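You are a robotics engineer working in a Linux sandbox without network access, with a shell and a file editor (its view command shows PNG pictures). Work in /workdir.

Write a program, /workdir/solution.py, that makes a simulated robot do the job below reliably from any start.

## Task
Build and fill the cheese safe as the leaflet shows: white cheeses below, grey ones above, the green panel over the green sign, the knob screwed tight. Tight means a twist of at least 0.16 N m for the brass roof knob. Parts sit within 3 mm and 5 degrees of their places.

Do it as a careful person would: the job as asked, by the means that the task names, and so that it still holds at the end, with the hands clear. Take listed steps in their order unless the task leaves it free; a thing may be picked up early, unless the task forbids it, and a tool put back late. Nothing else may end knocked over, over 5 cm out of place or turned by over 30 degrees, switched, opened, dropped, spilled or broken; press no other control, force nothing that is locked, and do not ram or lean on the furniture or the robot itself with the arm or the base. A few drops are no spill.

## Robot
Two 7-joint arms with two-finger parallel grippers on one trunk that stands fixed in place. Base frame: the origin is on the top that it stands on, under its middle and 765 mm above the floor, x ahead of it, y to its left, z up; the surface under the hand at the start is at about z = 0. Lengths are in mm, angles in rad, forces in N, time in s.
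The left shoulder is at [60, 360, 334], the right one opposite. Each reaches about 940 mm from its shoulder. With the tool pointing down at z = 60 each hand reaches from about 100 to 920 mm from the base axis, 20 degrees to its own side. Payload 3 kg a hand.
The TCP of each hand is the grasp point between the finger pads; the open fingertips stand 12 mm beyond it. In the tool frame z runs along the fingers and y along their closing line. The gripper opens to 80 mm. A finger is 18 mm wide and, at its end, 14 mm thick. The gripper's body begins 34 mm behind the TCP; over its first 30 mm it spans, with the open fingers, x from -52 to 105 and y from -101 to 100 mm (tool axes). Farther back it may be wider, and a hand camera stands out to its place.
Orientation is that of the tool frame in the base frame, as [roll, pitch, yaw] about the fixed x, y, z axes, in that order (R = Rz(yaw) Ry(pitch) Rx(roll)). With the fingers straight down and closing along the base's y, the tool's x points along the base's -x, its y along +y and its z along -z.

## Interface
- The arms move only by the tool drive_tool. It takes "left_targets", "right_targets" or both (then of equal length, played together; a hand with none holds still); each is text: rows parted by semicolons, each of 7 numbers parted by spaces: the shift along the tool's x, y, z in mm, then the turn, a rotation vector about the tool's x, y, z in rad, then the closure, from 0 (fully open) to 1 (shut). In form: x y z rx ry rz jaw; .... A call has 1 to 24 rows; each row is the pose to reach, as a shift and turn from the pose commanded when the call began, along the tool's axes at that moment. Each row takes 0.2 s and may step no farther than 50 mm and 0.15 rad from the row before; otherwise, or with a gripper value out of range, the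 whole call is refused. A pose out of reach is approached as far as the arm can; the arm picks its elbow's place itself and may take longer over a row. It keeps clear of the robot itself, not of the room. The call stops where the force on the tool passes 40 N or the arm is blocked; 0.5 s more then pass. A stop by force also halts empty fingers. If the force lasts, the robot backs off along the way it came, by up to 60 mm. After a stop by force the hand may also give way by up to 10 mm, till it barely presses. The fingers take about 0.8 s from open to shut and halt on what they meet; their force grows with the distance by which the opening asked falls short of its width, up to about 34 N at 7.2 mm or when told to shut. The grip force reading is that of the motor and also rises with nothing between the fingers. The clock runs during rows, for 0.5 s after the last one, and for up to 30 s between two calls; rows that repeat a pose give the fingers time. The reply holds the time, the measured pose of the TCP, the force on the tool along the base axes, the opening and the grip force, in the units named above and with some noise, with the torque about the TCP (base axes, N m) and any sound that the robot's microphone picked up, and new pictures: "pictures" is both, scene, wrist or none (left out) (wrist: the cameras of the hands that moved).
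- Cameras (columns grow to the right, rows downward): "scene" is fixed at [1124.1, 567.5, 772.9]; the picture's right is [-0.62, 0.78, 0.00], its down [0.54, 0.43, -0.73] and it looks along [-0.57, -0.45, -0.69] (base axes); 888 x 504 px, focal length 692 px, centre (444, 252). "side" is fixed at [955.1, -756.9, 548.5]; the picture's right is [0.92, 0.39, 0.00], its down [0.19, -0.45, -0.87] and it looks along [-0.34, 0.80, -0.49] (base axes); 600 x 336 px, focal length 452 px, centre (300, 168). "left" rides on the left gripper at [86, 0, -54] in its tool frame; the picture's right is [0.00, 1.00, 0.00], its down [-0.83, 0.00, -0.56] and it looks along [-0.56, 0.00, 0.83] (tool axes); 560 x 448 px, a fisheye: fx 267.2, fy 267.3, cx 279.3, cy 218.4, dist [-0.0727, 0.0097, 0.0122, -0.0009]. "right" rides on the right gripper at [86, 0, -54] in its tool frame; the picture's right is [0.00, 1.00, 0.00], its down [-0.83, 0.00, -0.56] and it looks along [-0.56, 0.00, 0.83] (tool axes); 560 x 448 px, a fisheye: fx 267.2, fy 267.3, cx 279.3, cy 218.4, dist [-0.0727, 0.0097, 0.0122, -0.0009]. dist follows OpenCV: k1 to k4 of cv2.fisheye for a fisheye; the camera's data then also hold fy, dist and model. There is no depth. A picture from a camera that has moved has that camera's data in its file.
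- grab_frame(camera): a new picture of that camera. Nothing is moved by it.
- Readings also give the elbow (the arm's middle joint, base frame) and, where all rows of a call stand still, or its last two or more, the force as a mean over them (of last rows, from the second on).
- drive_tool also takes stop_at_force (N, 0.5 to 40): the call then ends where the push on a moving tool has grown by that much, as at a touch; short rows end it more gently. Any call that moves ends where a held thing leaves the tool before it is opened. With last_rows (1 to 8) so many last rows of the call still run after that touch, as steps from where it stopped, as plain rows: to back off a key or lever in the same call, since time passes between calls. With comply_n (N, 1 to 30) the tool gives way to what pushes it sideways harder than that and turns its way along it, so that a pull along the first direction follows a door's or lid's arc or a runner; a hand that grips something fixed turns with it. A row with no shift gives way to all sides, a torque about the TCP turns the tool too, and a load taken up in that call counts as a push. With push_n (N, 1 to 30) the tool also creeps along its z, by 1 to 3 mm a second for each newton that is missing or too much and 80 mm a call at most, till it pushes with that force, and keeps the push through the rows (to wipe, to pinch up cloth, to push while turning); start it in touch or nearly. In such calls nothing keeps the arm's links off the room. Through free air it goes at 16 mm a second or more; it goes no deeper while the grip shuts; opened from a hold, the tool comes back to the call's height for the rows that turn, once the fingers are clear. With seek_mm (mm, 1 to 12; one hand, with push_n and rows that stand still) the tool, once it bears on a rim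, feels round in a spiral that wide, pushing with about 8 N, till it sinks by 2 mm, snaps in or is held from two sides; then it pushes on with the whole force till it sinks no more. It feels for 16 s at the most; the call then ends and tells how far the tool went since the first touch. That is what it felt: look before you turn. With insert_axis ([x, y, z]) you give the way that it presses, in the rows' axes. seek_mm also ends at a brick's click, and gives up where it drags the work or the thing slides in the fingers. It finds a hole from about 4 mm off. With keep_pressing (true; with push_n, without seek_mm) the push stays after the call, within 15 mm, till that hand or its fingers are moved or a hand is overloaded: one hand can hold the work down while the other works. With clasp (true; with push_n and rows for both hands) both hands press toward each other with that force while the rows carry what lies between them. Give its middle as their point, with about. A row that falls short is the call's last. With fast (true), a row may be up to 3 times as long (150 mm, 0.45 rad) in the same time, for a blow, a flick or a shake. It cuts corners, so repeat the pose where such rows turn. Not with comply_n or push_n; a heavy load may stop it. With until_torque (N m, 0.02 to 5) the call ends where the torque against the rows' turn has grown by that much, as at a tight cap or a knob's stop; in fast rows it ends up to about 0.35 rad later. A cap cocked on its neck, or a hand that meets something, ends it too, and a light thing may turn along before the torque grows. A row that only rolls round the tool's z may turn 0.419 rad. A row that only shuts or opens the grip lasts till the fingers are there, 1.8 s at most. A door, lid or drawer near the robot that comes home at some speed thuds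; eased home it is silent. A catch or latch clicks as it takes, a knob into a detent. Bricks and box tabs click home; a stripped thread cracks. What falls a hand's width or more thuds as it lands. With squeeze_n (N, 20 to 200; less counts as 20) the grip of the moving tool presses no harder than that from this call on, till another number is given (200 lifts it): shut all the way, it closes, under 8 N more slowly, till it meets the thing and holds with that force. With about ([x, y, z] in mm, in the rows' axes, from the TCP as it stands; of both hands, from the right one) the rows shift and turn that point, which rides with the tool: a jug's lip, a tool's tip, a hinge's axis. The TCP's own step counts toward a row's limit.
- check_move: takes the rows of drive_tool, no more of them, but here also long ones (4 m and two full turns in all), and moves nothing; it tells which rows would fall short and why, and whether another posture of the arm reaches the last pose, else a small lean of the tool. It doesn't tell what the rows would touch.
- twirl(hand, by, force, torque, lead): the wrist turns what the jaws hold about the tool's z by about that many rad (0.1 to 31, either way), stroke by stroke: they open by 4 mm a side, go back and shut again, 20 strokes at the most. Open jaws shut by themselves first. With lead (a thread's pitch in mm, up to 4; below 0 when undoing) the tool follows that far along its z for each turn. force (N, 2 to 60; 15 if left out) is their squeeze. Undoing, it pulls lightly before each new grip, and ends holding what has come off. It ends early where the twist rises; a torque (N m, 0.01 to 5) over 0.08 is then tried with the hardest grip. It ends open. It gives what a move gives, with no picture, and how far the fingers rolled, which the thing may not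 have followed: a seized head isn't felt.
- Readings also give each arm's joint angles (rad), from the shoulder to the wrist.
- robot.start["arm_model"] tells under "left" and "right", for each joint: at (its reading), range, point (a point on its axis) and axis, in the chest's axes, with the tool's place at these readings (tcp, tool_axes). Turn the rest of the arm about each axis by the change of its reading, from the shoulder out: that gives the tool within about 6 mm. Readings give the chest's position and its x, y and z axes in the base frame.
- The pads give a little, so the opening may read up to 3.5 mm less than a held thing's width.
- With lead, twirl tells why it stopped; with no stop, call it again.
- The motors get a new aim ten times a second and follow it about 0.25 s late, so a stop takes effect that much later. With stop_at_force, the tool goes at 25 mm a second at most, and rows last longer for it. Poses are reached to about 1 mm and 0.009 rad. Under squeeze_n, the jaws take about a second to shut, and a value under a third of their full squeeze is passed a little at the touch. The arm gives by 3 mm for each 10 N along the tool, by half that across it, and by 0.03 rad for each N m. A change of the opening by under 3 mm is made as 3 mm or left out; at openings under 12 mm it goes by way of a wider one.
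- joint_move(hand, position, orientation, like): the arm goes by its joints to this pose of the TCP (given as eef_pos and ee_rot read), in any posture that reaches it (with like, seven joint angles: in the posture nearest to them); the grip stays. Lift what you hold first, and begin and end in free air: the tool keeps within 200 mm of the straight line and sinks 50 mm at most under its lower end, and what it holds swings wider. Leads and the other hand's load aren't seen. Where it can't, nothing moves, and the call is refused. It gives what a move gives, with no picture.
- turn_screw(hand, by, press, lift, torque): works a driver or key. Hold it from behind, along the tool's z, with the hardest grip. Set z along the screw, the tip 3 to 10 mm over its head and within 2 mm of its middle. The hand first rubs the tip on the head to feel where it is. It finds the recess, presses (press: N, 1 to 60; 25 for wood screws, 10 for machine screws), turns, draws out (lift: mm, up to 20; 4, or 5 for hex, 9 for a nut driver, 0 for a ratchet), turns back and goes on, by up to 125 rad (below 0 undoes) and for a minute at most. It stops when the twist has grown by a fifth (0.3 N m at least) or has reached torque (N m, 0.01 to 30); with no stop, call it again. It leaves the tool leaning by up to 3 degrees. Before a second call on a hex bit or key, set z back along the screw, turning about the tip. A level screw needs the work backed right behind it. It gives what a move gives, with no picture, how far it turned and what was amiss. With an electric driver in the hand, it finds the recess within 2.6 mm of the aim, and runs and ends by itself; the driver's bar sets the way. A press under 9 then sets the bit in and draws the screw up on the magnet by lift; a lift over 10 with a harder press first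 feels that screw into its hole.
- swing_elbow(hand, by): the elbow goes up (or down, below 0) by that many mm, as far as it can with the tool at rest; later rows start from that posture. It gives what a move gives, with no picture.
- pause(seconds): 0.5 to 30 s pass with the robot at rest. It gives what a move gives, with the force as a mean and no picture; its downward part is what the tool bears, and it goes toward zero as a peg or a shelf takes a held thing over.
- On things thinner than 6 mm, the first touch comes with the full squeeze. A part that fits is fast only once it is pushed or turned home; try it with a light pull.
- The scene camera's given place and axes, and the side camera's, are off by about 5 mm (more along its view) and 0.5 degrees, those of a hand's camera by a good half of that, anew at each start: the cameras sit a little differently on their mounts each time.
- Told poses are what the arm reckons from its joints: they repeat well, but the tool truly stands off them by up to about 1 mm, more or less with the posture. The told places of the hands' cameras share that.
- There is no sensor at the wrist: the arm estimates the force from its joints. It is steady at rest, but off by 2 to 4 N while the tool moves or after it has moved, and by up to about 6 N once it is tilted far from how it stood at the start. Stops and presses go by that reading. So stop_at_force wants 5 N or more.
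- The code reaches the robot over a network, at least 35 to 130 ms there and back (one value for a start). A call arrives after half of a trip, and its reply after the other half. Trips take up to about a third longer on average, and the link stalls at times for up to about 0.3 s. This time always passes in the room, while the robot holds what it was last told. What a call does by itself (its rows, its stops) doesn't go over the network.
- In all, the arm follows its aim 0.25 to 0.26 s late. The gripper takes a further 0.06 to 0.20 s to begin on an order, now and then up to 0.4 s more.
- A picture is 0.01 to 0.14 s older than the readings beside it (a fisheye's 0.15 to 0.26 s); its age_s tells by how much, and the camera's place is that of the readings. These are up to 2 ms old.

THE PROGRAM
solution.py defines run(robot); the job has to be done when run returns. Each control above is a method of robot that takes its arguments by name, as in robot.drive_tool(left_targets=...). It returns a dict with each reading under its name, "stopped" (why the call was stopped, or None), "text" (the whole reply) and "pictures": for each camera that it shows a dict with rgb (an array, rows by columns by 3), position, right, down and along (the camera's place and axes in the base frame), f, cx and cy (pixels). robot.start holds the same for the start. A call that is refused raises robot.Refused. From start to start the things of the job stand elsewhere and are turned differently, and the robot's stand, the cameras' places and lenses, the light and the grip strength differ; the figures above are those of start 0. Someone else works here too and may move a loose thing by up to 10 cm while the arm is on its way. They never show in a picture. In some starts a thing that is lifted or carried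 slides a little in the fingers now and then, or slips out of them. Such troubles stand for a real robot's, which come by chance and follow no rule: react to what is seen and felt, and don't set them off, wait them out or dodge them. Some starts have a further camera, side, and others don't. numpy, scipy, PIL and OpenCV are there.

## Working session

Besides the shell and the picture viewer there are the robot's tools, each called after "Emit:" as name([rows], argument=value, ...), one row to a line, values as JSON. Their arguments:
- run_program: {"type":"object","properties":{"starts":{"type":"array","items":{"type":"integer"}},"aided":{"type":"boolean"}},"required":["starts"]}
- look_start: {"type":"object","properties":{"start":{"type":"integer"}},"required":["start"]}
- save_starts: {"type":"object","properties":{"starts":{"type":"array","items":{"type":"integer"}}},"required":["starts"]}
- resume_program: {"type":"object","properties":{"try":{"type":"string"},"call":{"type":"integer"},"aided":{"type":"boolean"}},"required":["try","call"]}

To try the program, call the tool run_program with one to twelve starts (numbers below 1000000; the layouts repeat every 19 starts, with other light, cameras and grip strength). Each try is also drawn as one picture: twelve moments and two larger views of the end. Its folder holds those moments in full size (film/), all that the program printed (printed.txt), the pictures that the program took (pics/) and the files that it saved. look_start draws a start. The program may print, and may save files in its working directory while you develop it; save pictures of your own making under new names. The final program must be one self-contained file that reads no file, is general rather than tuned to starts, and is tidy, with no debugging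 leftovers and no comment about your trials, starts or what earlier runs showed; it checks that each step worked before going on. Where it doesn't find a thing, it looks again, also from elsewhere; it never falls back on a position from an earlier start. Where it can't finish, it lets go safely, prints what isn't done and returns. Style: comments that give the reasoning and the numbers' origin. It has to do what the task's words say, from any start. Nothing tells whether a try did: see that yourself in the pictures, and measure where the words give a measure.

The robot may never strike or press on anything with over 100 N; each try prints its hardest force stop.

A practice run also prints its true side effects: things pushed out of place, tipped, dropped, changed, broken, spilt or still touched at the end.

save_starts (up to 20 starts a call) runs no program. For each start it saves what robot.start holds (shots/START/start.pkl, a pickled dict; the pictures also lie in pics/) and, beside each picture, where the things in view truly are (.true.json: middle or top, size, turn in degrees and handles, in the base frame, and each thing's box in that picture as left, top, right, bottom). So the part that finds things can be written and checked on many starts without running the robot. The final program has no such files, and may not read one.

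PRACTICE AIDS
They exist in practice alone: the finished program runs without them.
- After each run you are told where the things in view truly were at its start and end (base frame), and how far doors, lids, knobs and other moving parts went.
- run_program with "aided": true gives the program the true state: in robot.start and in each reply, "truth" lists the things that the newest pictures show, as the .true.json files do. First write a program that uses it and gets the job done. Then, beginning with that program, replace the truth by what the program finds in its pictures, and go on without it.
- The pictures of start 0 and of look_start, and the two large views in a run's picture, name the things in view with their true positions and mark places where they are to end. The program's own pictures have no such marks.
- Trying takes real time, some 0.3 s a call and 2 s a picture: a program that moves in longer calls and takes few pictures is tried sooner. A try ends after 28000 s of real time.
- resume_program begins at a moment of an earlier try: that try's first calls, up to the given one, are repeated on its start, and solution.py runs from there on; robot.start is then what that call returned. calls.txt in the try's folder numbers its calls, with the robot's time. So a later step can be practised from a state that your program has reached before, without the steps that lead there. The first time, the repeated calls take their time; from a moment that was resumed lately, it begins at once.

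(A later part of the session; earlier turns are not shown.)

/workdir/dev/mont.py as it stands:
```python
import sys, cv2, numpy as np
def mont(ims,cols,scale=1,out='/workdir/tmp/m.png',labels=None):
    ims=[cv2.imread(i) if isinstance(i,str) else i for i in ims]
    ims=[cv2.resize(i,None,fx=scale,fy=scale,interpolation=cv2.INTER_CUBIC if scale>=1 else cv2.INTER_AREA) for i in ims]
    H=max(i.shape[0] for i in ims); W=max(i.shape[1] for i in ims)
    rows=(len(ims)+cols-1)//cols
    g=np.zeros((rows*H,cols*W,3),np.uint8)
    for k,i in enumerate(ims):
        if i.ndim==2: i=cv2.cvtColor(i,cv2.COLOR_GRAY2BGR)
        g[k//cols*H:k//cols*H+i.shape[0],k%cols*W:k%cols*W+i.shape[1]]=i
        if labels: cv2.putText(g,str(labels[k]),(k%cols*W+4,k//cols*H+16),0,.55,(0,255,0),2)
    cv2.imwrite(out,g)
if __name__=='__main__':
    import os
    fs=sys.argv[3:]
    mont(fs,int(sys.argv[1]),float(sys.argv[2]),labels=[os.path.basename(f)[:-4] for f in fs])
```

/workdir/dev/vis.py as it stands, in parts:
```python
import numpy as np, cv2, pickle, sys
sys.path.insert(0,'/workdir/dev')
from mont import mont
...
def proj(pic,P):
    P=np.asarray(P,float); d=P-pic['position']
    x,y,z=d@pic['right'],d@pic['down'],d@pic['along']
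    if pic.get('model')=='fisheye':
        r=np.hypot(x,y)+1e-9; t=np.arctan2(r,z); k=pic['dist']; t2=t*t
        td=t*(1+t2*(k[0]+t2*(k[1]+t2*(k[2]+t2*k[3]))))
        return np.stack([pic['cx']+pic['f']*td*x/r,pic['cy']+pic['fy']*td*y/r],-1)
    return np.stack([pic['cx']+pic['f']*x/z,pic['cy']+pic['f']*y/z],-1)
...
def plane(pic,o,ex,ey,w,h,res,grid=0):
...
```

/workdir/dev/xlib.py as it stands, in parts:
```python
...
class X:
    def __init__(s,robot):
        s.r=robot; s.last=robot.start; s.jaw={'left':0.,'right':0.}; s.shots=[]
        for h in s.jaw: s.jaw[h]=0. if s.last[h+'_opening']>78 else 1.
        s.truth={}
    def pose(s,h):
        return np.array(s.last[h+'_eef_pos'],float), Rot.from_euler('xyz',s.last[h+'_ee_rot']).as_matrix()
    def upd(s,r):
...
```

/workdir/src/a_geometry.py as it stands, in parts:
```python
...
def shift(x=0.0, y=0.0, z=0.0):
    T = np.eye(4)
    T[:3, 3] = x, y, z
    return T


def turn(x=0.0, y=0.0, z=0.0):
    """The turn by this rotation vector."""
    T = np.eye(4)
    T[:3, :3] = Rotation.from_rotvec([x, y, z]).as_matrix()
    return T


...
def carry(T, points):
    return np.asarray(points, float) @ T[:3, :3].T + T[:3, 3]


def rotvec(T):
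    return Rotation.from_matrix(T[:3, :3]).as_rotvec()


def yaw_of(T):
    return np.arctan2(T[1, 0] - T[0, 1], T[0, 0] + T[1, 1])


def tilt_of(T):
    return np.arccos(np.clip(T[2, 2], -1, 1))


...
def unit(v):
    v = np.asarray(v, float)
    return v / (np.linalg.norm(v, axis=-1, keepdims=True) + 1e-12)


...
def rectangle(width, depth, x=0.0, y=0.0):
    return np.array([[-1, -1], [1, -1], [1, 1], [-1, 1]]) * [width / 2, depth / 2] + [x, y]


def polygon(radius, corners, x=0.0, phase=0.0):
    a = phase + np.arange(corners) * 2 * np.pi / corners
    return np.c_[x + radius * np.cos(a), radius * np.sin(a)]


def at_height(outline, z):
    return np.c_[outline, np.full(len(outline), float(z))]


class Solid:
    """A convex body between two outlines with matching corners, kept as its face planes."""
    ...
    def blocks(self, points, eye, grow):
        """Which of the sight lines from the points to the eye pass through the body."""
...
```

View /workdir/tmp/m.png

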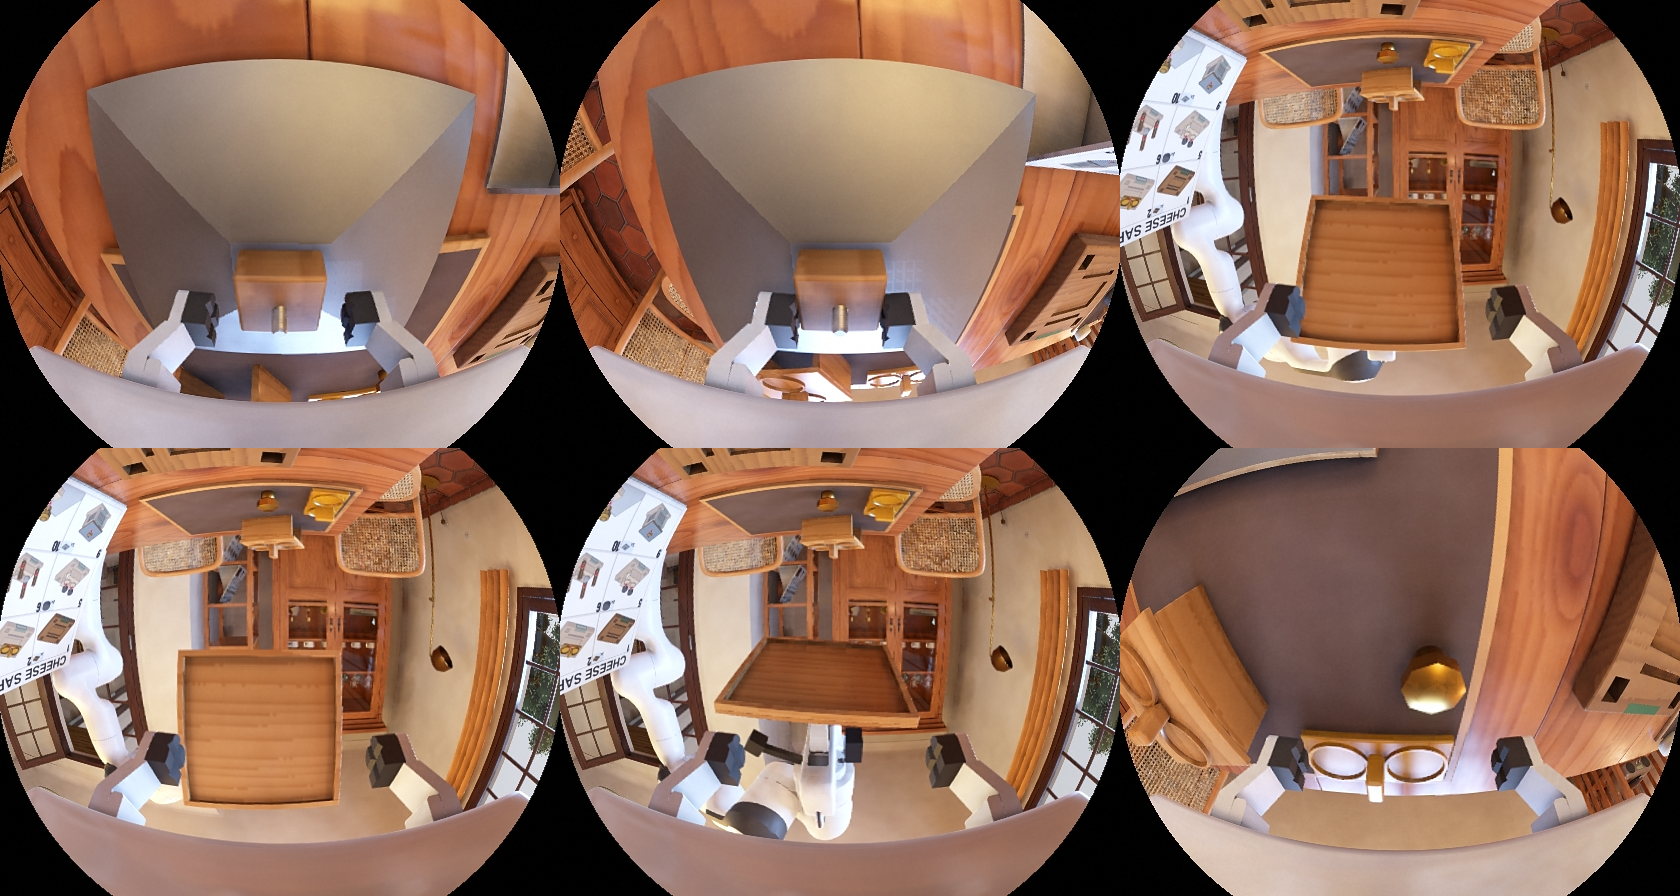

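```bash
cd /workdir/src && cat > c_sight.py <<'E'
# ---------------------------------------------------------------- pictures

class View:
    """One picture with its camera's pose and what stood in the way when it was taken."""

    def __init__(self, picture, name, pose):
        self.name, self.told, self.pose = name, pose, pose
        self.focus = np.array([picture["f"], picture.get("fy", picture["f"])])
        self.centre = np.array([picture["cx"], picture["cy"]])
        self.dist = picture["dist"] if picture.get("model") == "fisheye" else None
        self.rgb = np.asarray(picture["rgb"], np.float32)
        # Brightness and two colour differences: wood on wood differs in any of them.
        mix = np.array([[0.3, 0.55, 0.15], [0.6, -0.6, 0.0], [0.2, 0.2, -0.4]], np.float32)
        self.image = cv2.GaussianBlur(self.rgb @ mix.T, (0, 0), 0.6)
        self.blockers = []

    @property
    def eye(self):
        return self.pose[:3, 3]

    def project(self, points):
        """Pixels of base-frame points, and which of them lie in the picture."""
        c = (points - self.eye) @ self.pose[:3, :3]
        r = np.hypot(c[..., 0], c[..., 1]) + 1e-9
        angle = np.arctan2(r, c[..., 2])
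        if self.dist is None:
            out = np.tan(np.minimum(angle, 1.4))
        else:
            out = angle * np.polyval(list(self.dist[::-1]) + [1.0], angle * angle)
        uv = self.centre + self.focus * c[..., :2] * (out / r)[..., None]
        size = np.array(self.rgb.shape[1::-1])
        # The fisheye's picture is a disc that ends a little beyond 1.08 rad.
        return uv, (angle < 1.06) & (uv > 5).all(-1) & (uv < size - 6).all(-1)

    def sample(self, image, uv):
        uv = uv.astype(np.float32)
        flat = uv.reshape(len(uv), -1, 2)
        out = cv2.remap(image, flat, None, cv2.INTER_CUBIC, borderMode=cv2.BORDER_REPLICATE)
        return out.reshape(uv.shape[:-1] + image.shape[2:])

    def clear(self, points, things=(), own=None):
        """Which points no hand and none of the things hides.

        Other things are taken a little too large, so that their outlines are not mistaken
        for the point's edge; the point's own thing too small, so that its skin counts as seen.
        """
        free = np.ones(len(points), bool)
        if not len(points):
            return free
        middle = points.mean(0)
        spread = np.linalg.norm(points - middle, axis=1).max()
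        bodies = [(solids, T, 2.0) for solids, T in self.blockers]
        bodies += [(t.shape.solids, t.pose, -0.25 if t is own else 0.3) for t in things]
        for solids, T, grow in bodies:
            back = inv(T)
            local, eye, mid = carry(back, points), carry(back, self.eye), carry(back, middle)
            line = eye - mid
            for solid in solids:
                share = np.clip((solid.middle - mid) @ line / (line @ line), 0, 1)
                miss = np.linalg.norm(mid + share * line - solid.middle)
                if miss < solid.radius + spread + 3:
                    free &= ~solid.blocks(local, eye, grow)
        return free


class Trace:
    """The edges that a picture shows near those of one thing, point by point."""

    def __init__(self, view, thing, things, reach):
        self.view, self.thing = view, thing
        shape = thing.shape
        local, tangents, weight = shape.edges_from(carry(inv(thing.pose), view.eye))
        points = carry(thing.pose, local)
        uv, keep = view.project(points)
        keep[keep] = view.clear(points[keep], things, thing)
        step = view.project(points + tangents @ thing.pose[:3, :3].T * 0.5)[0] - uv
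        # An edge counts by its length in the picture: 3 px make a full measurement.
        length = np.linalg.norm(step, axis=1) * 2 * shape.gap
        keep &= length > 0.7
        self.local, self.uv = local[keep], uv[keep]
        self.weight = weight[keep] * np.minimum(length[keep] / 3, 1)
        along = unit(step[keep])
        self.normal = along[:, ::-1] * [1, -1]
        if not keep.any():
            return
        self.offsets = np.arange(-reach, reach + 0.1, 0.5)
        wide = np.array([-1, 0, 1]) * np.clip(length[keep] / 3, 0.6, 2.5)[:, None]
        grid = (self.uv[:, None, None] + self.offsets[None, :, None, None] * self.normal[:, None, None]
                + wide[:, None, :, None] * along[:, None, None])
        profile = view.sample(view.image, grid).mean(2)
        slope = np.linalg.norm(profile[:, 2:] - profile[:, :-2], axis=2)
        before, here, after = slope[:, :-2], slope[:, 1:-1], slope[:, 2:]
        peak = (here > before) & (here >= after)
        self.places = self.offsets[2:-2] + 0.25 * (before - after) / np.minimum(
            before - 2 * here + after, -1e-6) * peak
        # Grain and noise make about 3 grey levels a pixel, true edges 6 and more. The halo
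        # beside a sharpened edge is told from it by being much the weaker of the two.
        strongest = cv2.dilate(here, np.ones((1, 11), np.uint8))
        self.strength = peak * here ** 2 / (here ** 2 + 5.0 ** 2) * (here / (strongest + 1e-6)) ** 1.5

    def pull(self, sigma):
        """For each point: the way to its edge in px, the trust in it, and the point itself."""
        points = carry(self.thing.pose, self.local)
        uv = self.view.project(points)[0]
        way = self.places - ((uv - self.uv) * self.normal).sum(1)[:, None]
        like = self.strength * np.exp(-0.5 * (way / sigma) ** 2)
        total = like.sum(1)
        return (like * way).sum(1) / (total + 1e-9), total, points, uv

    def gradient(self, points, uv):
        """Pixels across the edge for each mm that a point moves along the base's axes."""
        moved = self.view.project(points[None] + np.eye(3)[:, None] * 0.1)[0]
        return ((moved - uv) * self.normal).sum(2).T / 0.1


def support(views, thing, things):
    """The share of a thing's visible edges that the pictures confirm, and their amount."""
    found = amount = 0.0
    for view in views:
        trace = Trace(view, thing, things, 4)
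        if len(trace.local):
            found += trace.pull(0.9)[1].clip(0, 1) @ trace.weight
            amount += trace.weight.sum()
    return found / (amount + 3), amount


def fit(views, leeway, things, sigmas=(3, 2, 1.2, 0.8), view_leeway=None, mounts=None):
    """Move things (and cameras) till the things' edges lie on the pictures' edges.

    leeway: {thing: how far it may be off, in mm and rad along its own six axes}.
    view_leeway: the same for each view. mounts: {camera name: its mount's error}, which is
    then fitted too. Every edge point is drawn to the picture's edges within sigma pixels;
    sigma shrinks from round to round, so that a rough pose ends on the nearest true edges.
    """
    names = sorted(mounts or ())
    items = list(leeway) + (list(views) if view_leeway else []) + names
    block = {item: slice(6 * k, 6 * k + 6) for k, item in enumerate(items)}
    free = [leeway[t] for t in leeway]
    free += [view_leeway.get(v, FIXED) for v in views] if view_leeway else []
    stiff = 1 / np.concatenate(free + [MOUNT_LEEWAY] * len(names)) ** 2
    moved = np.zeros(6 * len(items))
    things = list(things) + [t for t in leeway if t not in things]

    def columns(T, about, points, gradient):
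        return np.c_[gradient @ T[:3, :3], np.cross(points - about, gradient) @ T[:3, :3]]

    for sigma in sigmas:
        traces = [Trace(v, t, things, np.ceil(2.5 * sigma + 2)) for v in views for t in leeway]
        traces = [t for t in traces if len(t.local)]
        for _ in range(4):
            normal, right = np.diag(stiff), -stiff * moved
            for trace in traces:
                view, thing = trace.view, trace.thing
                way, total, points, uv = trace.pull(sigma)
                gradient = trace.gradient(points, uv)
                rows = np.zeros((len(way), len(moved)))
                rows[:, block[thing]] = columns(thing.pose, thing.pivot, points, gradient)
                for item in (view, view.name):
                    if item in block:
                        rows[:, block[item]] = -columns(view.pose, view.eye, points, gradient)
                # Neighbouring points err alike, so each counts as less sure than it is.
                weight = trace.weight * total / (total + 0.15) / max(sigma, 1.0) ** 2
                normal += rows.T @ (rows * weight[:, None])
                right += rows.T @ (way * weight)
            step = np.linalg.solve(normal, right)
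            moved += step
            for thing in leeway:
                s = step[block[thing]]
                pivot = thing.shape.pivot
                thing.pose = thing.pose @ shift(*(pivot + s[:3])) @ turn(*s[3:]) @ shift(*-pivot)
            for view in views:
                s = sum((step[block[i]] for i in (view, view.name) if i in block), np.zeros(6))
                view.pose = view.pose @ shift(*s[:3]) @ turn(*s[3:])
    for name in names:
        s = moved[block[name]]
        mounts[name] = mounts[name] @ shift(*s[:3]) @ turn(*s[3:])
    spread = np.sqrt(np.diag(np.linalg.inv(normal)))
    return {item: spread[block[item]] for item in items}


E
cat > b_shapes.py <<'E'
# ---------------------------------------------------------------- the kit and the hand

class Shape:
    """What a part looks like: solids for sight lines and clearance, edges to be fitted."""

    def __init__(self, name, solids, gap, pivot_z):
        self.name, self.solids, self.gap = name, solids, gap
        self.pivot = np.array([0.0, 0.0, pivot_z])
        self.points, self.tangents = np.zeros((0, 3)), np.zeros((0, 3))
        self.weights = np.zeros(0)
        self.rounds = []

    def line(self, a, b, weight=1.0):
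        a, b = np.asarray(a, float), np.asarray(b, float)
        length = np.linalg.norm(b - a)
        count = max(1, round((length - 1.5) / self.gap))
        # The ends are left out: corners are blurred.
        share = (0.75 + (np.arange(count) + 0.5) / count * (length - 1.5)) / length
        self.add(a + share[:, None] * (b - a), np.tile(unit(b - a), (count, 1)), weight)

    def add(self, points, tangents, weight):
        self.points = np.vstack([self.points, points])
        self.tangents = np.vstack([self.tangents, tangents])
        self.weights = np.r_[self.weights, np.full(len(points), weight)]

    def loop(self, corners, weight=1.0):
        for a, b in zip(corners, np.roll(corners, -1, 0)):
            self.line(a, b, weight)

    def uprights(self, outline, low, high, weight=1.0):
        for x, y in outline:
            self.line((x, y, low), (x, y, high), weight)

    def circle(self, radius, z, x=0.0, weight=1.0):
        ring = polygon(1.0, round(2 * np.pi * radius / self.gap))
        self.add(at_height(ring * radius + [x, 0], z), at_height(ring[:, ::-1] * [-1, 1], 0), weight)

    def edges_from(self, eye):
        """Edge points, tangents and weights; round walls have their outline where the eye puts it."""
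        points, tangents, weights = [self.points], [self.tangents], [self.weights]
        for radius, low, high in self.rounds:
            far = np.hypot(eye[0], eye[1])
            if far > radius * 1.2:
                z = np.arange(low + self.gap / 2, high, self.gap)
                for side in (-1, 1):
                    a = np.arctan2(eye[1], eye[0]) + side * np.arccos(radius / far)
                    points.append(np.c_[np.tile(radius * np.array([np.cos(a), np.sin(a)]), (len(z), 1)), z])
                    tangents.append(np.tile(UP, (len(z), 1)))
                    weights.append(np.ones(len(z)))
        return np.vstack(points), np.vstack(tangents), np.concatenate(weights)


class Thing:
    def __init__(self, shape, pose):
        self.shape, self.pose = shape, pose

    @property
    def pivot(self):
        return carry(self.pose, self.shape.pivot)


def leeway(shift_mm, height_mm, tilt, spin):
    return np.array([shift_mm, shift_mm, height_mm, tilt, tilt, spin], float)


FIXED = leeway(1e-3, 1e-3, 1e-5, 1e-5)
MOUNT_LEEWAY = leeway(3, 3, 0.01, 0.01)

E
cat > ../dev/dims.py <<'E'
import sys; sys.path.insert(0,'/workdir/dev')
from vis import *
for f in ('a_geometry','b_shapes','c_sight'): exec(open(f'/workdir/src/{f}.py').read())
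HAND=[box(-18,18,-101,101,-50,-34),box(-31,31,-101,101,-112,-50)]
def fingers(op):
    return [s for g in (-1,1) for s in (box(-9.5,9.5,*sorted((g*op/2,g*(op/2+15))),-6,12.5),box(-11,11,*sorted((g*(op/2+3),g*(op/2+27))),-34,-6))]
def tool(r,h):
    T=np.eye(4); T[:3,:3]=Rot.from_euler('xyz',r[h+'_ee_rot']).as_matrix(); T[:3,3]=r[h+'_eef_pos']; return T
def campose(p):
    T=np.eye(4); u,_,vt=np.linalg.svd(np.array([p['right'],p['down'],p['along']]).T); T[:3,:3]=u@vt; T[:3,3]=p['position']; return T
NOM=np.eye(4); NOM[:3,:3]=np.array([[0,1,0],[-np.cos(.598),0,-np.sin(.598)],[-np.sin(.598),0,np.cos(.598)]]).T; NOM[:3,3]=86,0,-54.8
def mkview(s,usetool=False,mount=None):
    h=s['cam']; p=s['pic']; T=campose(p)
    if h in('left','right'):
        Tt=tool(s['read'],h)
        if usetool: T=Tt@NOM
        if mount is not None: T=T@mount[h]
    v=View(p,h,T)
    if h in('left','right'): v.blockers=[(HAND+fingers(s['read'][h+'_opening']),Tt)]; v.tool=Tt
    return v
def overlay(v,fitted,things=None,scale=3,crop=True,pad=12):
    im=cv2.resize(v.rgb[...,::-1].astype(np.uint8),None,fx=scale,fy=scale,interpolation=cv2.INTER_CUBIC); U=[]
    for t in fitted:
        tr=Trace(v,t,list(things or [])+[x for x in fitted if x not in (things or [])],4)
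        if not len(tr.local): continue
        w=tr.pull(0.9)[1]; U.append(tr.uv)
        for uv,k in zip(tr.uv,w):
            cv2.circle(im,tuple(np.round(((uv+.5)*scale-.5)*16).astype(int)),18,(0,255,0) if k>.3 else (255,0,255),-1,cv2.LINE_AA,4)
    if crop and U:
        U=np.vstack(U); a=np.maximum(U.min(0)-pad,0).astype(int)*scale; b=(U.max(0)+pad).astype(int)*scale
        im=im[a[1]:b[1],a[0]:b[0]]
    return im
def fitsize(im,w=560,h=480):
    k=min(w/im.shape[1],h/im.shape[0]); return cv2.resize(im,None,fx=k,fy=k,interpolation=cv2.INTER_AREA if k<1 else cv2.INTER_CUBIC)
def show(T): return '%s yaw %.2f tilt %.2f'%(T[:3,3],np.degrees(yaw_of(T)),np.degrees(tilt_of(T)))
def measure(groups,build,par,freepar,lee,vlee=None,sig=(2.5,1.5,1,.8,.8,.8),parsd=3):
    """groups: list of (views, pose). Joint fit of dims, poses, views."""
    par=dict(par); th=[Thing(build(par),T.copy()) for _,T in groups]
    views=[v for g,_ in groups for v in g]
    n=len(freepar)+6*len(th)+6*len(views); vlee=FIXED if vlee is None else vlee
    stiff=1/np.concatenate([np.full(len(freepar),parsd*1.)]+[lee]*len(th)+[vlee]*len(views))**2; moved=np.zeros(n)
    for sigma in sig:
      for it in range(3):
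        sh=build(par); N=np.diag(stiff); b=-stiff*moved
        alt=[]
        for k in freepar:
            for e in (1e-3,-1e-3):
                s2=build({**par,k:par[k]+e})
                if len(s2.points)==len(sh.points): break
            alt.append((s2,e))
        for gi,(t,(g,_)) in enumerate(zip(th,groups)):
            t.shape=sh
            for v in g:
                tr=Trace(v,t,[t],np.ceil(2.5*sigma+2))
                if not len(tr.local): continue
                way,tot,P,uv=tr.pull(sigma); G=tr.gradient(P,uv)
                eye=carry(inv(t.pose),v.eye); allp=sh.edges_from(eye)[0]
                idx=np.argmin(np.linalg.norm(tr.local[:,None]-allp[None],axis=2),1)
                J=np.zeros((len(way),n))
                for k,(s2,e) in enumerate(alt):
                    a2=s2.edges_from(eye)[0]
                    if len(a2)==len(allp): J[:,k]=(((a2-allp)[idx]/e)@t.pose[:3,:3].T*G).sum(1)
                o=len(freepar)+6*gi; R=t.pose[:3,:3]
                J[:,o:o+6]=np.c_[G@R,np.cross(P-t.pose[:3,3],G)@R]
                o=len(freepar)+6*len(th)+6*views.index(v); R=v.pose[:3,:3]
                J[:,o:o+6]=-np.c_[G@R,np.cross(P-v.eye,G)@R]
                w=tr.weight*tot/(tot+.15)/max(sigma,1)**2
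                N+=J.T@(J*w[:,None]); b+=J.T@(way*w)
        s=np.linalg.solve(N,b); moved+=s
        for k,nm in enumerate(freepar): par[nm]+=s[k]
        for k,o in enumerate(th+views):
            d=s[len(freepar)+6*k:][:6]; o.pose=o.pose@shift(*d[:3])@turn(*d[3:])
    sd=np.sqrt(np.diag(np.linalg.inv(N)))
    print(', '.join('%s %.2f(%.2f)'%(k,par[k],sd[i]) for i,k in enumerate(freepar)))
    for t,(g,_) in zip(th,groups): t.shape=build(par); print('  ',show(t.pose),'support %.2f %d'%support(g,t,[t]))
    return par,th
E
cat > ../tmp/t.py <<'E'
exec(open('/workdir/dev/dims.py').read())
def base(p):
    s=Shape('base',[box(-92,92,-92,92,0,28)],4,28)
    for x in(-1,1):
        for y in(-1,1): s.loop(at_height(rectangle(p['sock'],p['sock'],x*70,y*70),28))
        s.loop(at_height(rectangle(p['sl'],p['sw'],0,x*p['sy']),28))
    s.loop(at_height(rectangle(p['rl'],p['rw']),28),.5)
    s.loop(at_height(rectangle(p['w'],p['w']),28),.3)
    s.loop(at_height(rectangle(p['gl'],p['gw'],0,p['gy']),28),.3)
    return s
par=dict(sock=22.8,sl=102,sw=9,sy=47,rl=113.5,rw=57,w=184,gl=72,gw=11,gy=-86)
S=pickle.load(open('/workdir/runs/002_start0/shots.pkl','rb'))
for usetool in (0,1):
    V=[mkview(S[i],usetool) for i in (0,1,2,3,4,5,6,13,14)]
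    t=Thing(base(par),shift(538,58,0)@turn(0,0,rad(81))); M={'right':np.eye(4)}
    fit(V,{t:leeway(5,5,.02,.05)},[],mounts=M,sigmas=(4,3,2,1.2,.8))
    print(show(t.pose),M['right'][:3,3],np.degrees(rotvec(M['right'])),support(V,t,[t]))
    for v in V:
        u=Thing(t.shape,t.pose.copy()); fit([v],{u:leeway(5,5,.02,.05)},[]); print('   ',show(u.pose),'%.2f'%support([v],u,[u])[0])
    if usetool==0:
        V0=V; t0=t
p,th=measure([(V0[1:7],t0.pose)],base,par,list(par),leeway(5,5,.02,.05),leeway(1,1,.005,.005))
mont([fitsize(overlay(V0[i],th),800,700) for i in (3,5)],2)
E
python3 ../tmp/t.py
```

```text
[537.47  57.43   0.78] yaw 80.92 tilt 0.18 [-1.25 -0.14  0.68] [-0.14  0.34 -0.07] (np.float64(0.8207891691753543), np.float64(2327.0383560742866))
    [538.05  58.74   0.48] yaw 80.80 tilt 0.33 0.94
    [536.84  58.    -0.56] yaw 80.85 tilt 0.09 0.87
    [537.6   57.67   0.37] yaw 81.03 tilt 0.27 0.90
    [537.75  56.88   0.33] yaw 80.93 tilt 0.23 0.86
    [537.78  56.94  -0.09] yaw 80.95 tilt 0.26 0.90
    [537.7   57.07   0.59] yaw 81.00 tilt 0.27 0.82
    [537.03  57.33   0.95] yaw 81.02 tilt 0.25 0.85
    [536.93  56.71   2.32] yaw 80.97 tilt 0.60 0.90
    [537.8   56.45   2.26] yaw 80.67 tilt 0.32 0.85
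[538.27  57.54  -0.65] yaw 80.80 tilt 0.07 [-0.7  -1.22  1.46] [-0.14  0.16  0.05] (np.float64(0.8404340127867659), np.float64(2328.5545039393096))
    [538.66  59.01  -0.92] yaw 80.74 tilt 0.28 0.94
    [537.65  57.97  -1.66] yaw 80.80 tilt 0.20 0.87
    [537.99  57.57  -0.97] yaw 80.90 tilt 0.25 0.90
    [538.27  57.15  -0.81] yaw 80.78 tilt 0.19 0.86
    [538.51  57.06  -0.86] yaw 80.81 tilt 0.13 0.90
    [538.71  57.49  -1.02] yaw 80.91 tilt 0.15 0.82
    [538.21  57.33  -0.4 ] yaw 80.83 tilt 0.11 0.85
    [537.88  56.94   0.31] yaw 80.87 tilt 0.37 0.90
    [539.35  56.54   0.7 ] yaw 80.51 tilt 0.26 0.86
sock 22.34(0.09), sl 101.15(0.30), sw 8.95(0.08), sy 46.95(0.05), rl 113.27(0.23), rw 57.24(0.16), w 183.42(0.17), gl 72.01(0.83), gw 11.37(0.30), gy -85.58(0.17)
   [537.34  57.21   0.44] yaw 80.98 tilt 0.13 support 0.89 1739
```

View /workdir/tmp/m.png

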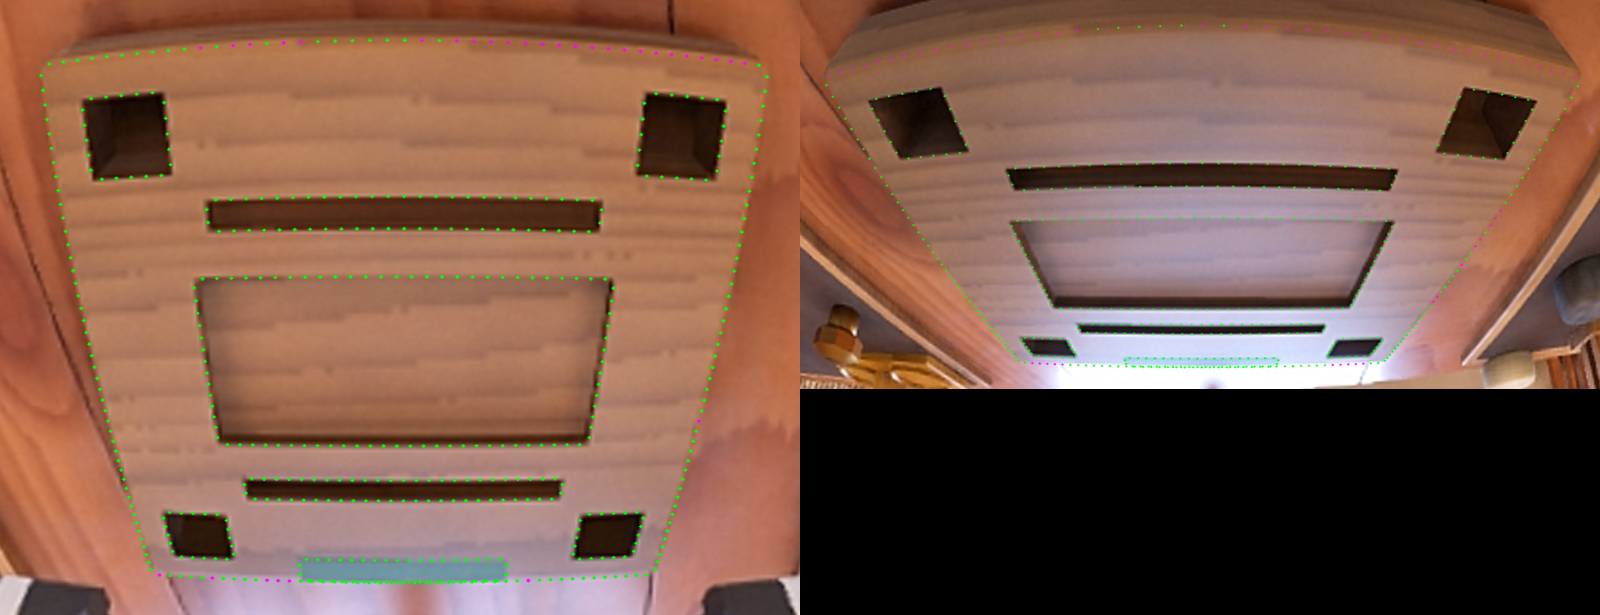

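```bash
cd /workdir; cat > tmp/t.py <<'E'
exec(open('/workdir/dev/dims.py').read())
S2,S3,S4=[pickle.load(open(f'/workdir/runs/00{k}_start0/shots.pkl','rb')) for k in (2,3,4)]
M={'right':shift(-.7,-1.2,1.2)@turn(*rad([-.14,.16,.05])),'left':np.eye(4)}
mv=lambda s:mkview(s,1,M)
vl=leeway(.5,.5,.002,.002)
ims=[]
def dish(p):
    s=Shape('dish',[box(-56,56,-28,28,0,p['h']),box(-6,6,-15,15,0,p['th'])],3,10)
    o=rectangle(p['l'],p['w']); s.loop(at_height(o,p['h'])); s.loop(at_height(o,0),.5); 
    for x in(-1,1): s.circle(p['ro'],p['rh'],x*p['cx']); s.circle(p['ri'],p['rh'],x*p['cx'])
    o=rectangle(p['tl'],p['tw']); s.loop(at_height(o,p['th'])); s.uprights(o,15,34)
    return s
par=dict(l=112,w=56,h=8,ro=24.5,ri=22,rh=13,cx=31,tl=12,tw=30,th=36)
V=[mv(S2[7]),mv(S2[8]),mv(S3[0]),mv(S3[1]),mv(S4[9]),mv(S2[13])]
p,th=measure([(V,shift(674,-198,8)@turn(0,0,rad(89)))],dish,par,list(par),leeway(2,.1,.002,.02),vl)
ims+=[fitsize(overlay(V[i],th)) for i in (1,3)]
def shelf(p):
    s=Shape('shelf',[box(-55,55,-51,51,p['h']-p['t'],p['h']),box(-6,6,-15,15,p['h'],p['th']),box(-50,50,43,51,0,p['h']),box(-50,50,-51,-43,0,p['h'])],3,50)
    o=rectangle(p['l'],p['w']); s.loop(at_height(o,p['h'])); s.loop(at_height(o,p['h']-p['t']),.5); 
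    for x in(-1,1):
        s.circle(p['ro'],p['rh'],x*p['cx']); s.circle(p['ri'],p['rh'],x*p['cx'])
        o=rectangle(p['ll'],p['lw'],0,x*p['ly']); s.loop(at_height(o,0)); s.uprights(o,0,48)
    o=rectangle(p['tl'],p['tw']); s.loop(at_height(o,p['th'])); s.uprights(o,62,77)
    return s
par=dict(l=110,w=102,h=59,t=6,ro=24.5,ri=22,rh=64,cx=31,tl=12,tw=30,th=79,ll=100,lw=8,ly=47)
V=[mv(s) for s in (S2[9],S2[10],S3[4],S3[5],S2[7],S3[0],S2[12],S3[7],S4[9],S3[3])]
p,th=measure([(V,shift(590,-337,8)@turn(0,0,rad(15)))],shelf,par,list(par),leeway(2,.1,.002,.02),vl,sig=(4,3,2,1.5,1,.8,.8))
ims+=[fitsize(overlay(V[i],th)) for i in (1,6,7,8)]
mont(ims,3)
E
python3 tmp/t.py
```

```text
l 111.87(0.23), w 55.59(0.14), h 6.26(0.17), ro 23.65(0.06), ri 23.65(0.06), rh 9.34(0.17), cx 30.33(0.06), tl 11.64(0.11), tw 28.82(0.23), th 34.11(0.22)
   [ 674.34 -197.96    8.03] yaw 88.70 tilt 0.11 support 0.74 1925
l 109.56(0.19), w 101.03(0.16), h 51.82(0.23), t 5.28(0.21), ro 21.86(0.05), ri 21.86(0.05), rh 56.07(0.22), cx 29.87(0.06), tl 11.61(0.13), tw 29.02(0.19), th 78.15(0.24), ll 98.95(0.44), lw 7.95(2.68), ly 47.10(1.35)
   [ 589.85 -337.37    8.04] yaw 15.32 tilt 0.15 support 0.71 2771
```

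View /workdir/tmp/m.png

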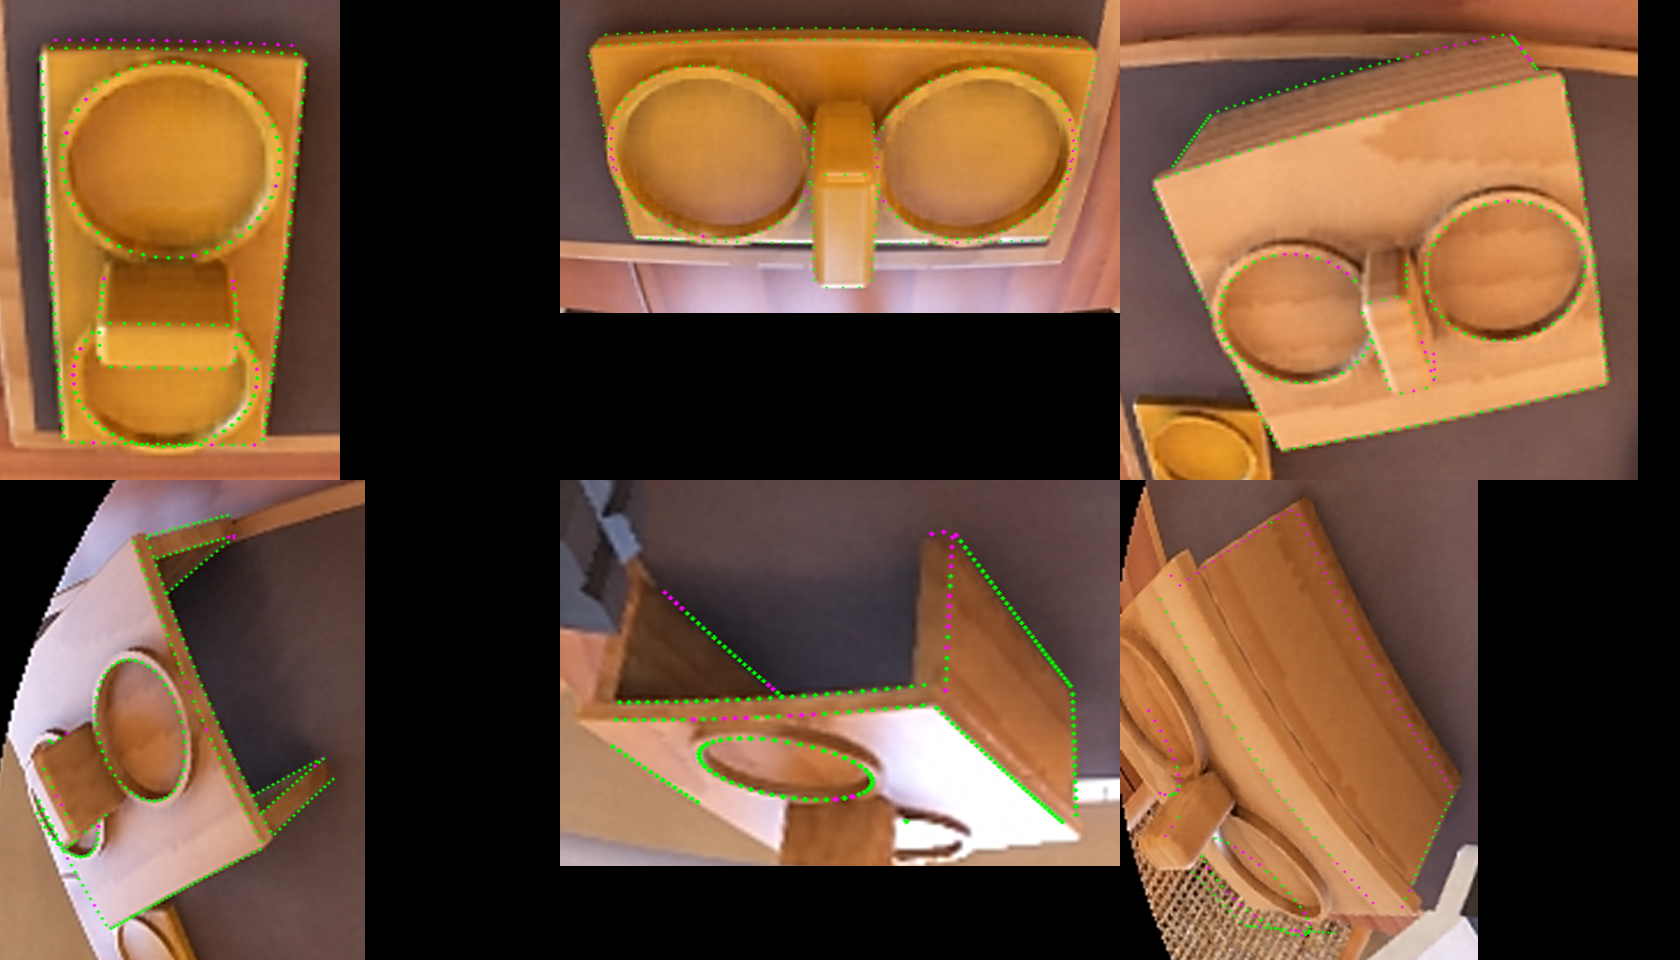

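```bash
cd /workdir; cat > tmp/t.py <<'E'
exec(open('/workdir/dev/dims.py').read())
S2,S3,S4=[pickle.load(open(f'/workdir/runs/00{k}_start0/shots.pkl','rb')) for k in (2,3,4)]
M={'right':shift(-.7,-1.2,1.2)@turn(*rad([-.14,.16,.05])),'left':np.eye(4)}
mv=lambda s:mkview(s,1,M)
ims=[]
def shelf(p):
    s=Shape('shelf',[box(-54.5,54.5,-50.5,50.5,p['h']-p['t'],p['h']),box(-6,6,-15,15,p['h'],p['th']),box(-49.5,49.5,43,50.5,0,p['h']),box(-49.5,49.5,-50.5,-43,0,p['h'])],3,50)
    o=rectangle(p['l'],p['w']); s.loop(at_height(o,p['h'])); s.loop(at_height(o,p['h']-p['t']),.5); 
    for x in(-1,1):
        s.circle(p['ri']+2.5,p['rh'],x*p['cx']); s.circle(p['ri'],p['rh'],x*p['cx'])
        o=rectangle(p['ll'],p['lw'],0,x*p['ly']); s.loop(at_height(o,0)); s.uprights(o,0,45)
    o=rectangle(p['tl'],p['tw']); s.loop(at_height(o,p['th'])); s.uprights(o,62,77)
    return s
par=dict(l=110,w=102,h=53,t=6,ri=22,rh=57,cx=30.5,tl=12,tw=30,th=79,ll=100,lw=8,ly=47)
V=[mv(s) for s in (S2[9],S2[10],S3[4],S3[5],S2[7],S3[0],S2[12],S3[7],S4[9],S3[3])]
th=[Thing(shelf(par),shift(589.9,-337.4,8)@turn(0,0,rad(15.3)))]
ims+=[fitsize(overlay(V[i],th)) for i in (2,3,5,6,7,8)]
mont(ims,3)
E
python3 tmp/t.py
```

```text
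(no output)
```

View /workdir/tmp/m.png

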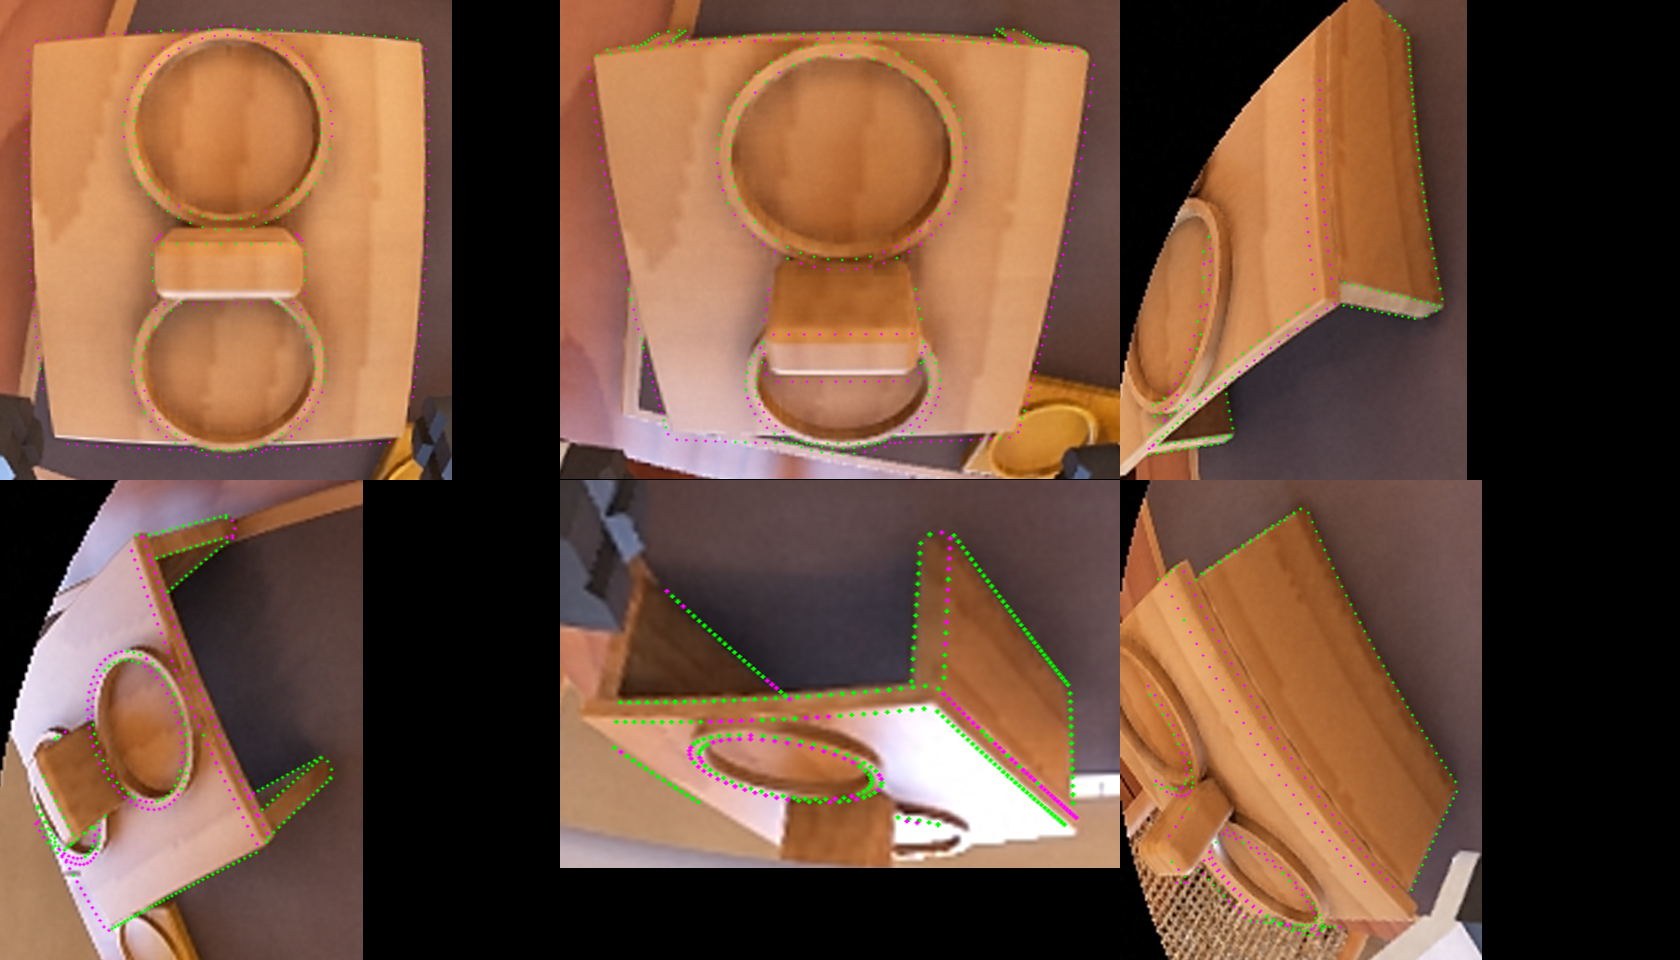

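```bash
cd /workdir; cat > tmp/t.py <<'E'
exec(open('/workdir/dev/dims.py').read())
S2,S3,S4=[pickle.load(open(f'/workdir/runs/00{k}_start0/shots.pkl','rb')) for k in (2,3,4)]
M={'right':shift(-.7,-1.2,1.2)@turn(*rad([-.14,.16,.05])),'left':np.eye(4)}
mv=lambda s:mkview(s,1,M)
vl=leeway(.1,.1,.0005,.0005)
ims=[]
def shelf(p):
    s=Shape('shelf',[box(-54.5,54.5,-50.5,50.5,p['h']-p['t'],p['h']),box(-6,6,-15,15,p['h'],p['th']),box(-49.5,49.5,43,50.5,0,p['h']),box(-49.5,49.5,-50.5,-43,0,p['h'])],3,50)
    o=rectangle(p['l'],p['w']); s.loop(at_height(o,p['h'])); s.loop(at_height(o,p['h']-p['t']),.5); 
    for x in(-1,1):
        s.circle(p['ro'],p['rh'],x*p['cx']); s.circle(p['ri'],p['rh'],x*p['cx'])
        o=rectangle(p['ll'],p['lw'],0,x*p['ly']); s.loop(at_height(o,0)); s.uprights(o,0,45)
    o=rectangle(p['tl'],p['tw']); s.loop(at_height(o,p['th'])); s.uprights(o,62,77)
    return s
par=dict(l=110,w=102,h=51,t=5,ri=21.5,ro=24,rh=55,cx=30,tl=12,tw=30,th=78,ll=100,lw=8,ly=47)
V=[mv(s) for s in (S2[9],S2[10],S3[4],S3[5],S2[7],S3[0],S2[12],S3[7],S4[9],S3[3])]
p,th=measure([(V,shift(589.9,-337.4,8)@turn(0,0,rad(15.3)))],shelf,par,list(par),leeway(2,.1,.002,.02),vl,sig=(1.5,1,.8,.8))
ims+=[fitsize(overlay(V[i],th)) for i in (3,)]
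def roof(p):
    s=Shape('roof',[box(-89,89,-89,89,0,p['e']),Solid(at_height(rectangle(178,178),p['e']),at_height(rectangle(p['f'],p['f']),p['fh'])),box(-16,16,-16,16,0,p['bh'])],4,20)
    o=rectangle(p['w'],p['w']); s.loop(at_height(o,p['e'])); s.loop(at_height(o,0)); s.uprights(o,0,14)
    f=rectangle(p['f'],p['f']); s.loop(at_height(f,p['fh']),.5)
    for a,b in zip(at_height(o,p['e']),at_height(f,p['fh'])): s.line(a,b)
    o=rectangle(p['b'],p['b']); s.loop(at_height(o,p['bh'])); s.uprights(o,32,44)
    s.loop(at_height(rectangle(p['li'],p['li']),0))
    s.circle(p['sr'],p['sh'])
    return s
par=dict(w=178,e=15,f=36,fh=30,b=33,bh=46,li=165,sr=2.5,sh=55)
V=[mv(s) for s in (S2[11],S2[12],S3[6],S3[7],S4[0],S4[1],S2[10],S2[13],S3[2],S3[4],S3[5])]
T=shift(380,-273,35)@turn(0,rad(-5),0)@turn(0,0,rad(-4))@shift(0,0,-27.5)
p,th=measure([(V,T)],roof,par,list(par),leeway(2,2,.03,.02),vl,sig=(5,4,3,2,1.5,1,.8,.8))
ims+=[fitsize(overlay(V[i],th)) for i in (5,6,9)]
g=inv(tool(S4[1]['read'],'right'))@th[0].pose; print('in hand',show(g))
for i in (6,7):
    v=mv(S4[i]); t=Thing(roof(p),tool(S4[i]['read'],'right')@g); t.shape.solids=[]
    fit([v],{t:leeway(3,3,.03,.03)},[]); ims.append(fitsize(overlay(v,[t])))
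    if i==6: cv2.imwrite('/workdir/tmp/a.png',plane(S4[i]['pic'],t.pose[:3,3],t.pose[:3,0],t.pose[:3,1],200,200,.22,10))
mont(ims,3)
E
python3 tmp/t.py
```

```text
l 110.28(0.09), w 101.88(0.09), h 50.05(0.11), t 4.95(0.12), ri 22.06(0.04), ro 24.45(0.04), rh 54.27(0.10), cx 30.03(0.04), tl 11.72(0.12), tw 29.21(0.18), th 76.66(0.14), ll 99.74(0.14), lw 7.68(0.15), ly 46.85(0.07)
   [ 589.94 -337.18    8.  ] yaw 15.34 tilt 0.10 support 0.75 3099
w 177.92(0.08), e 10.81(0.18), f 39.42(0.16), fh 25.70(0.21), b 33.47(0.08), bh 41.40(0.21), li 165.00(3.00), sr 1.81(0.15), sh 54.82(0.33)
   [ 382.15 -273.14    7.42] yaw -4.43 tilt 4.74 support 0.83 2690
in hand [-2.02 -0.32 51.19] yaw -8.50 tilt 175.55
```

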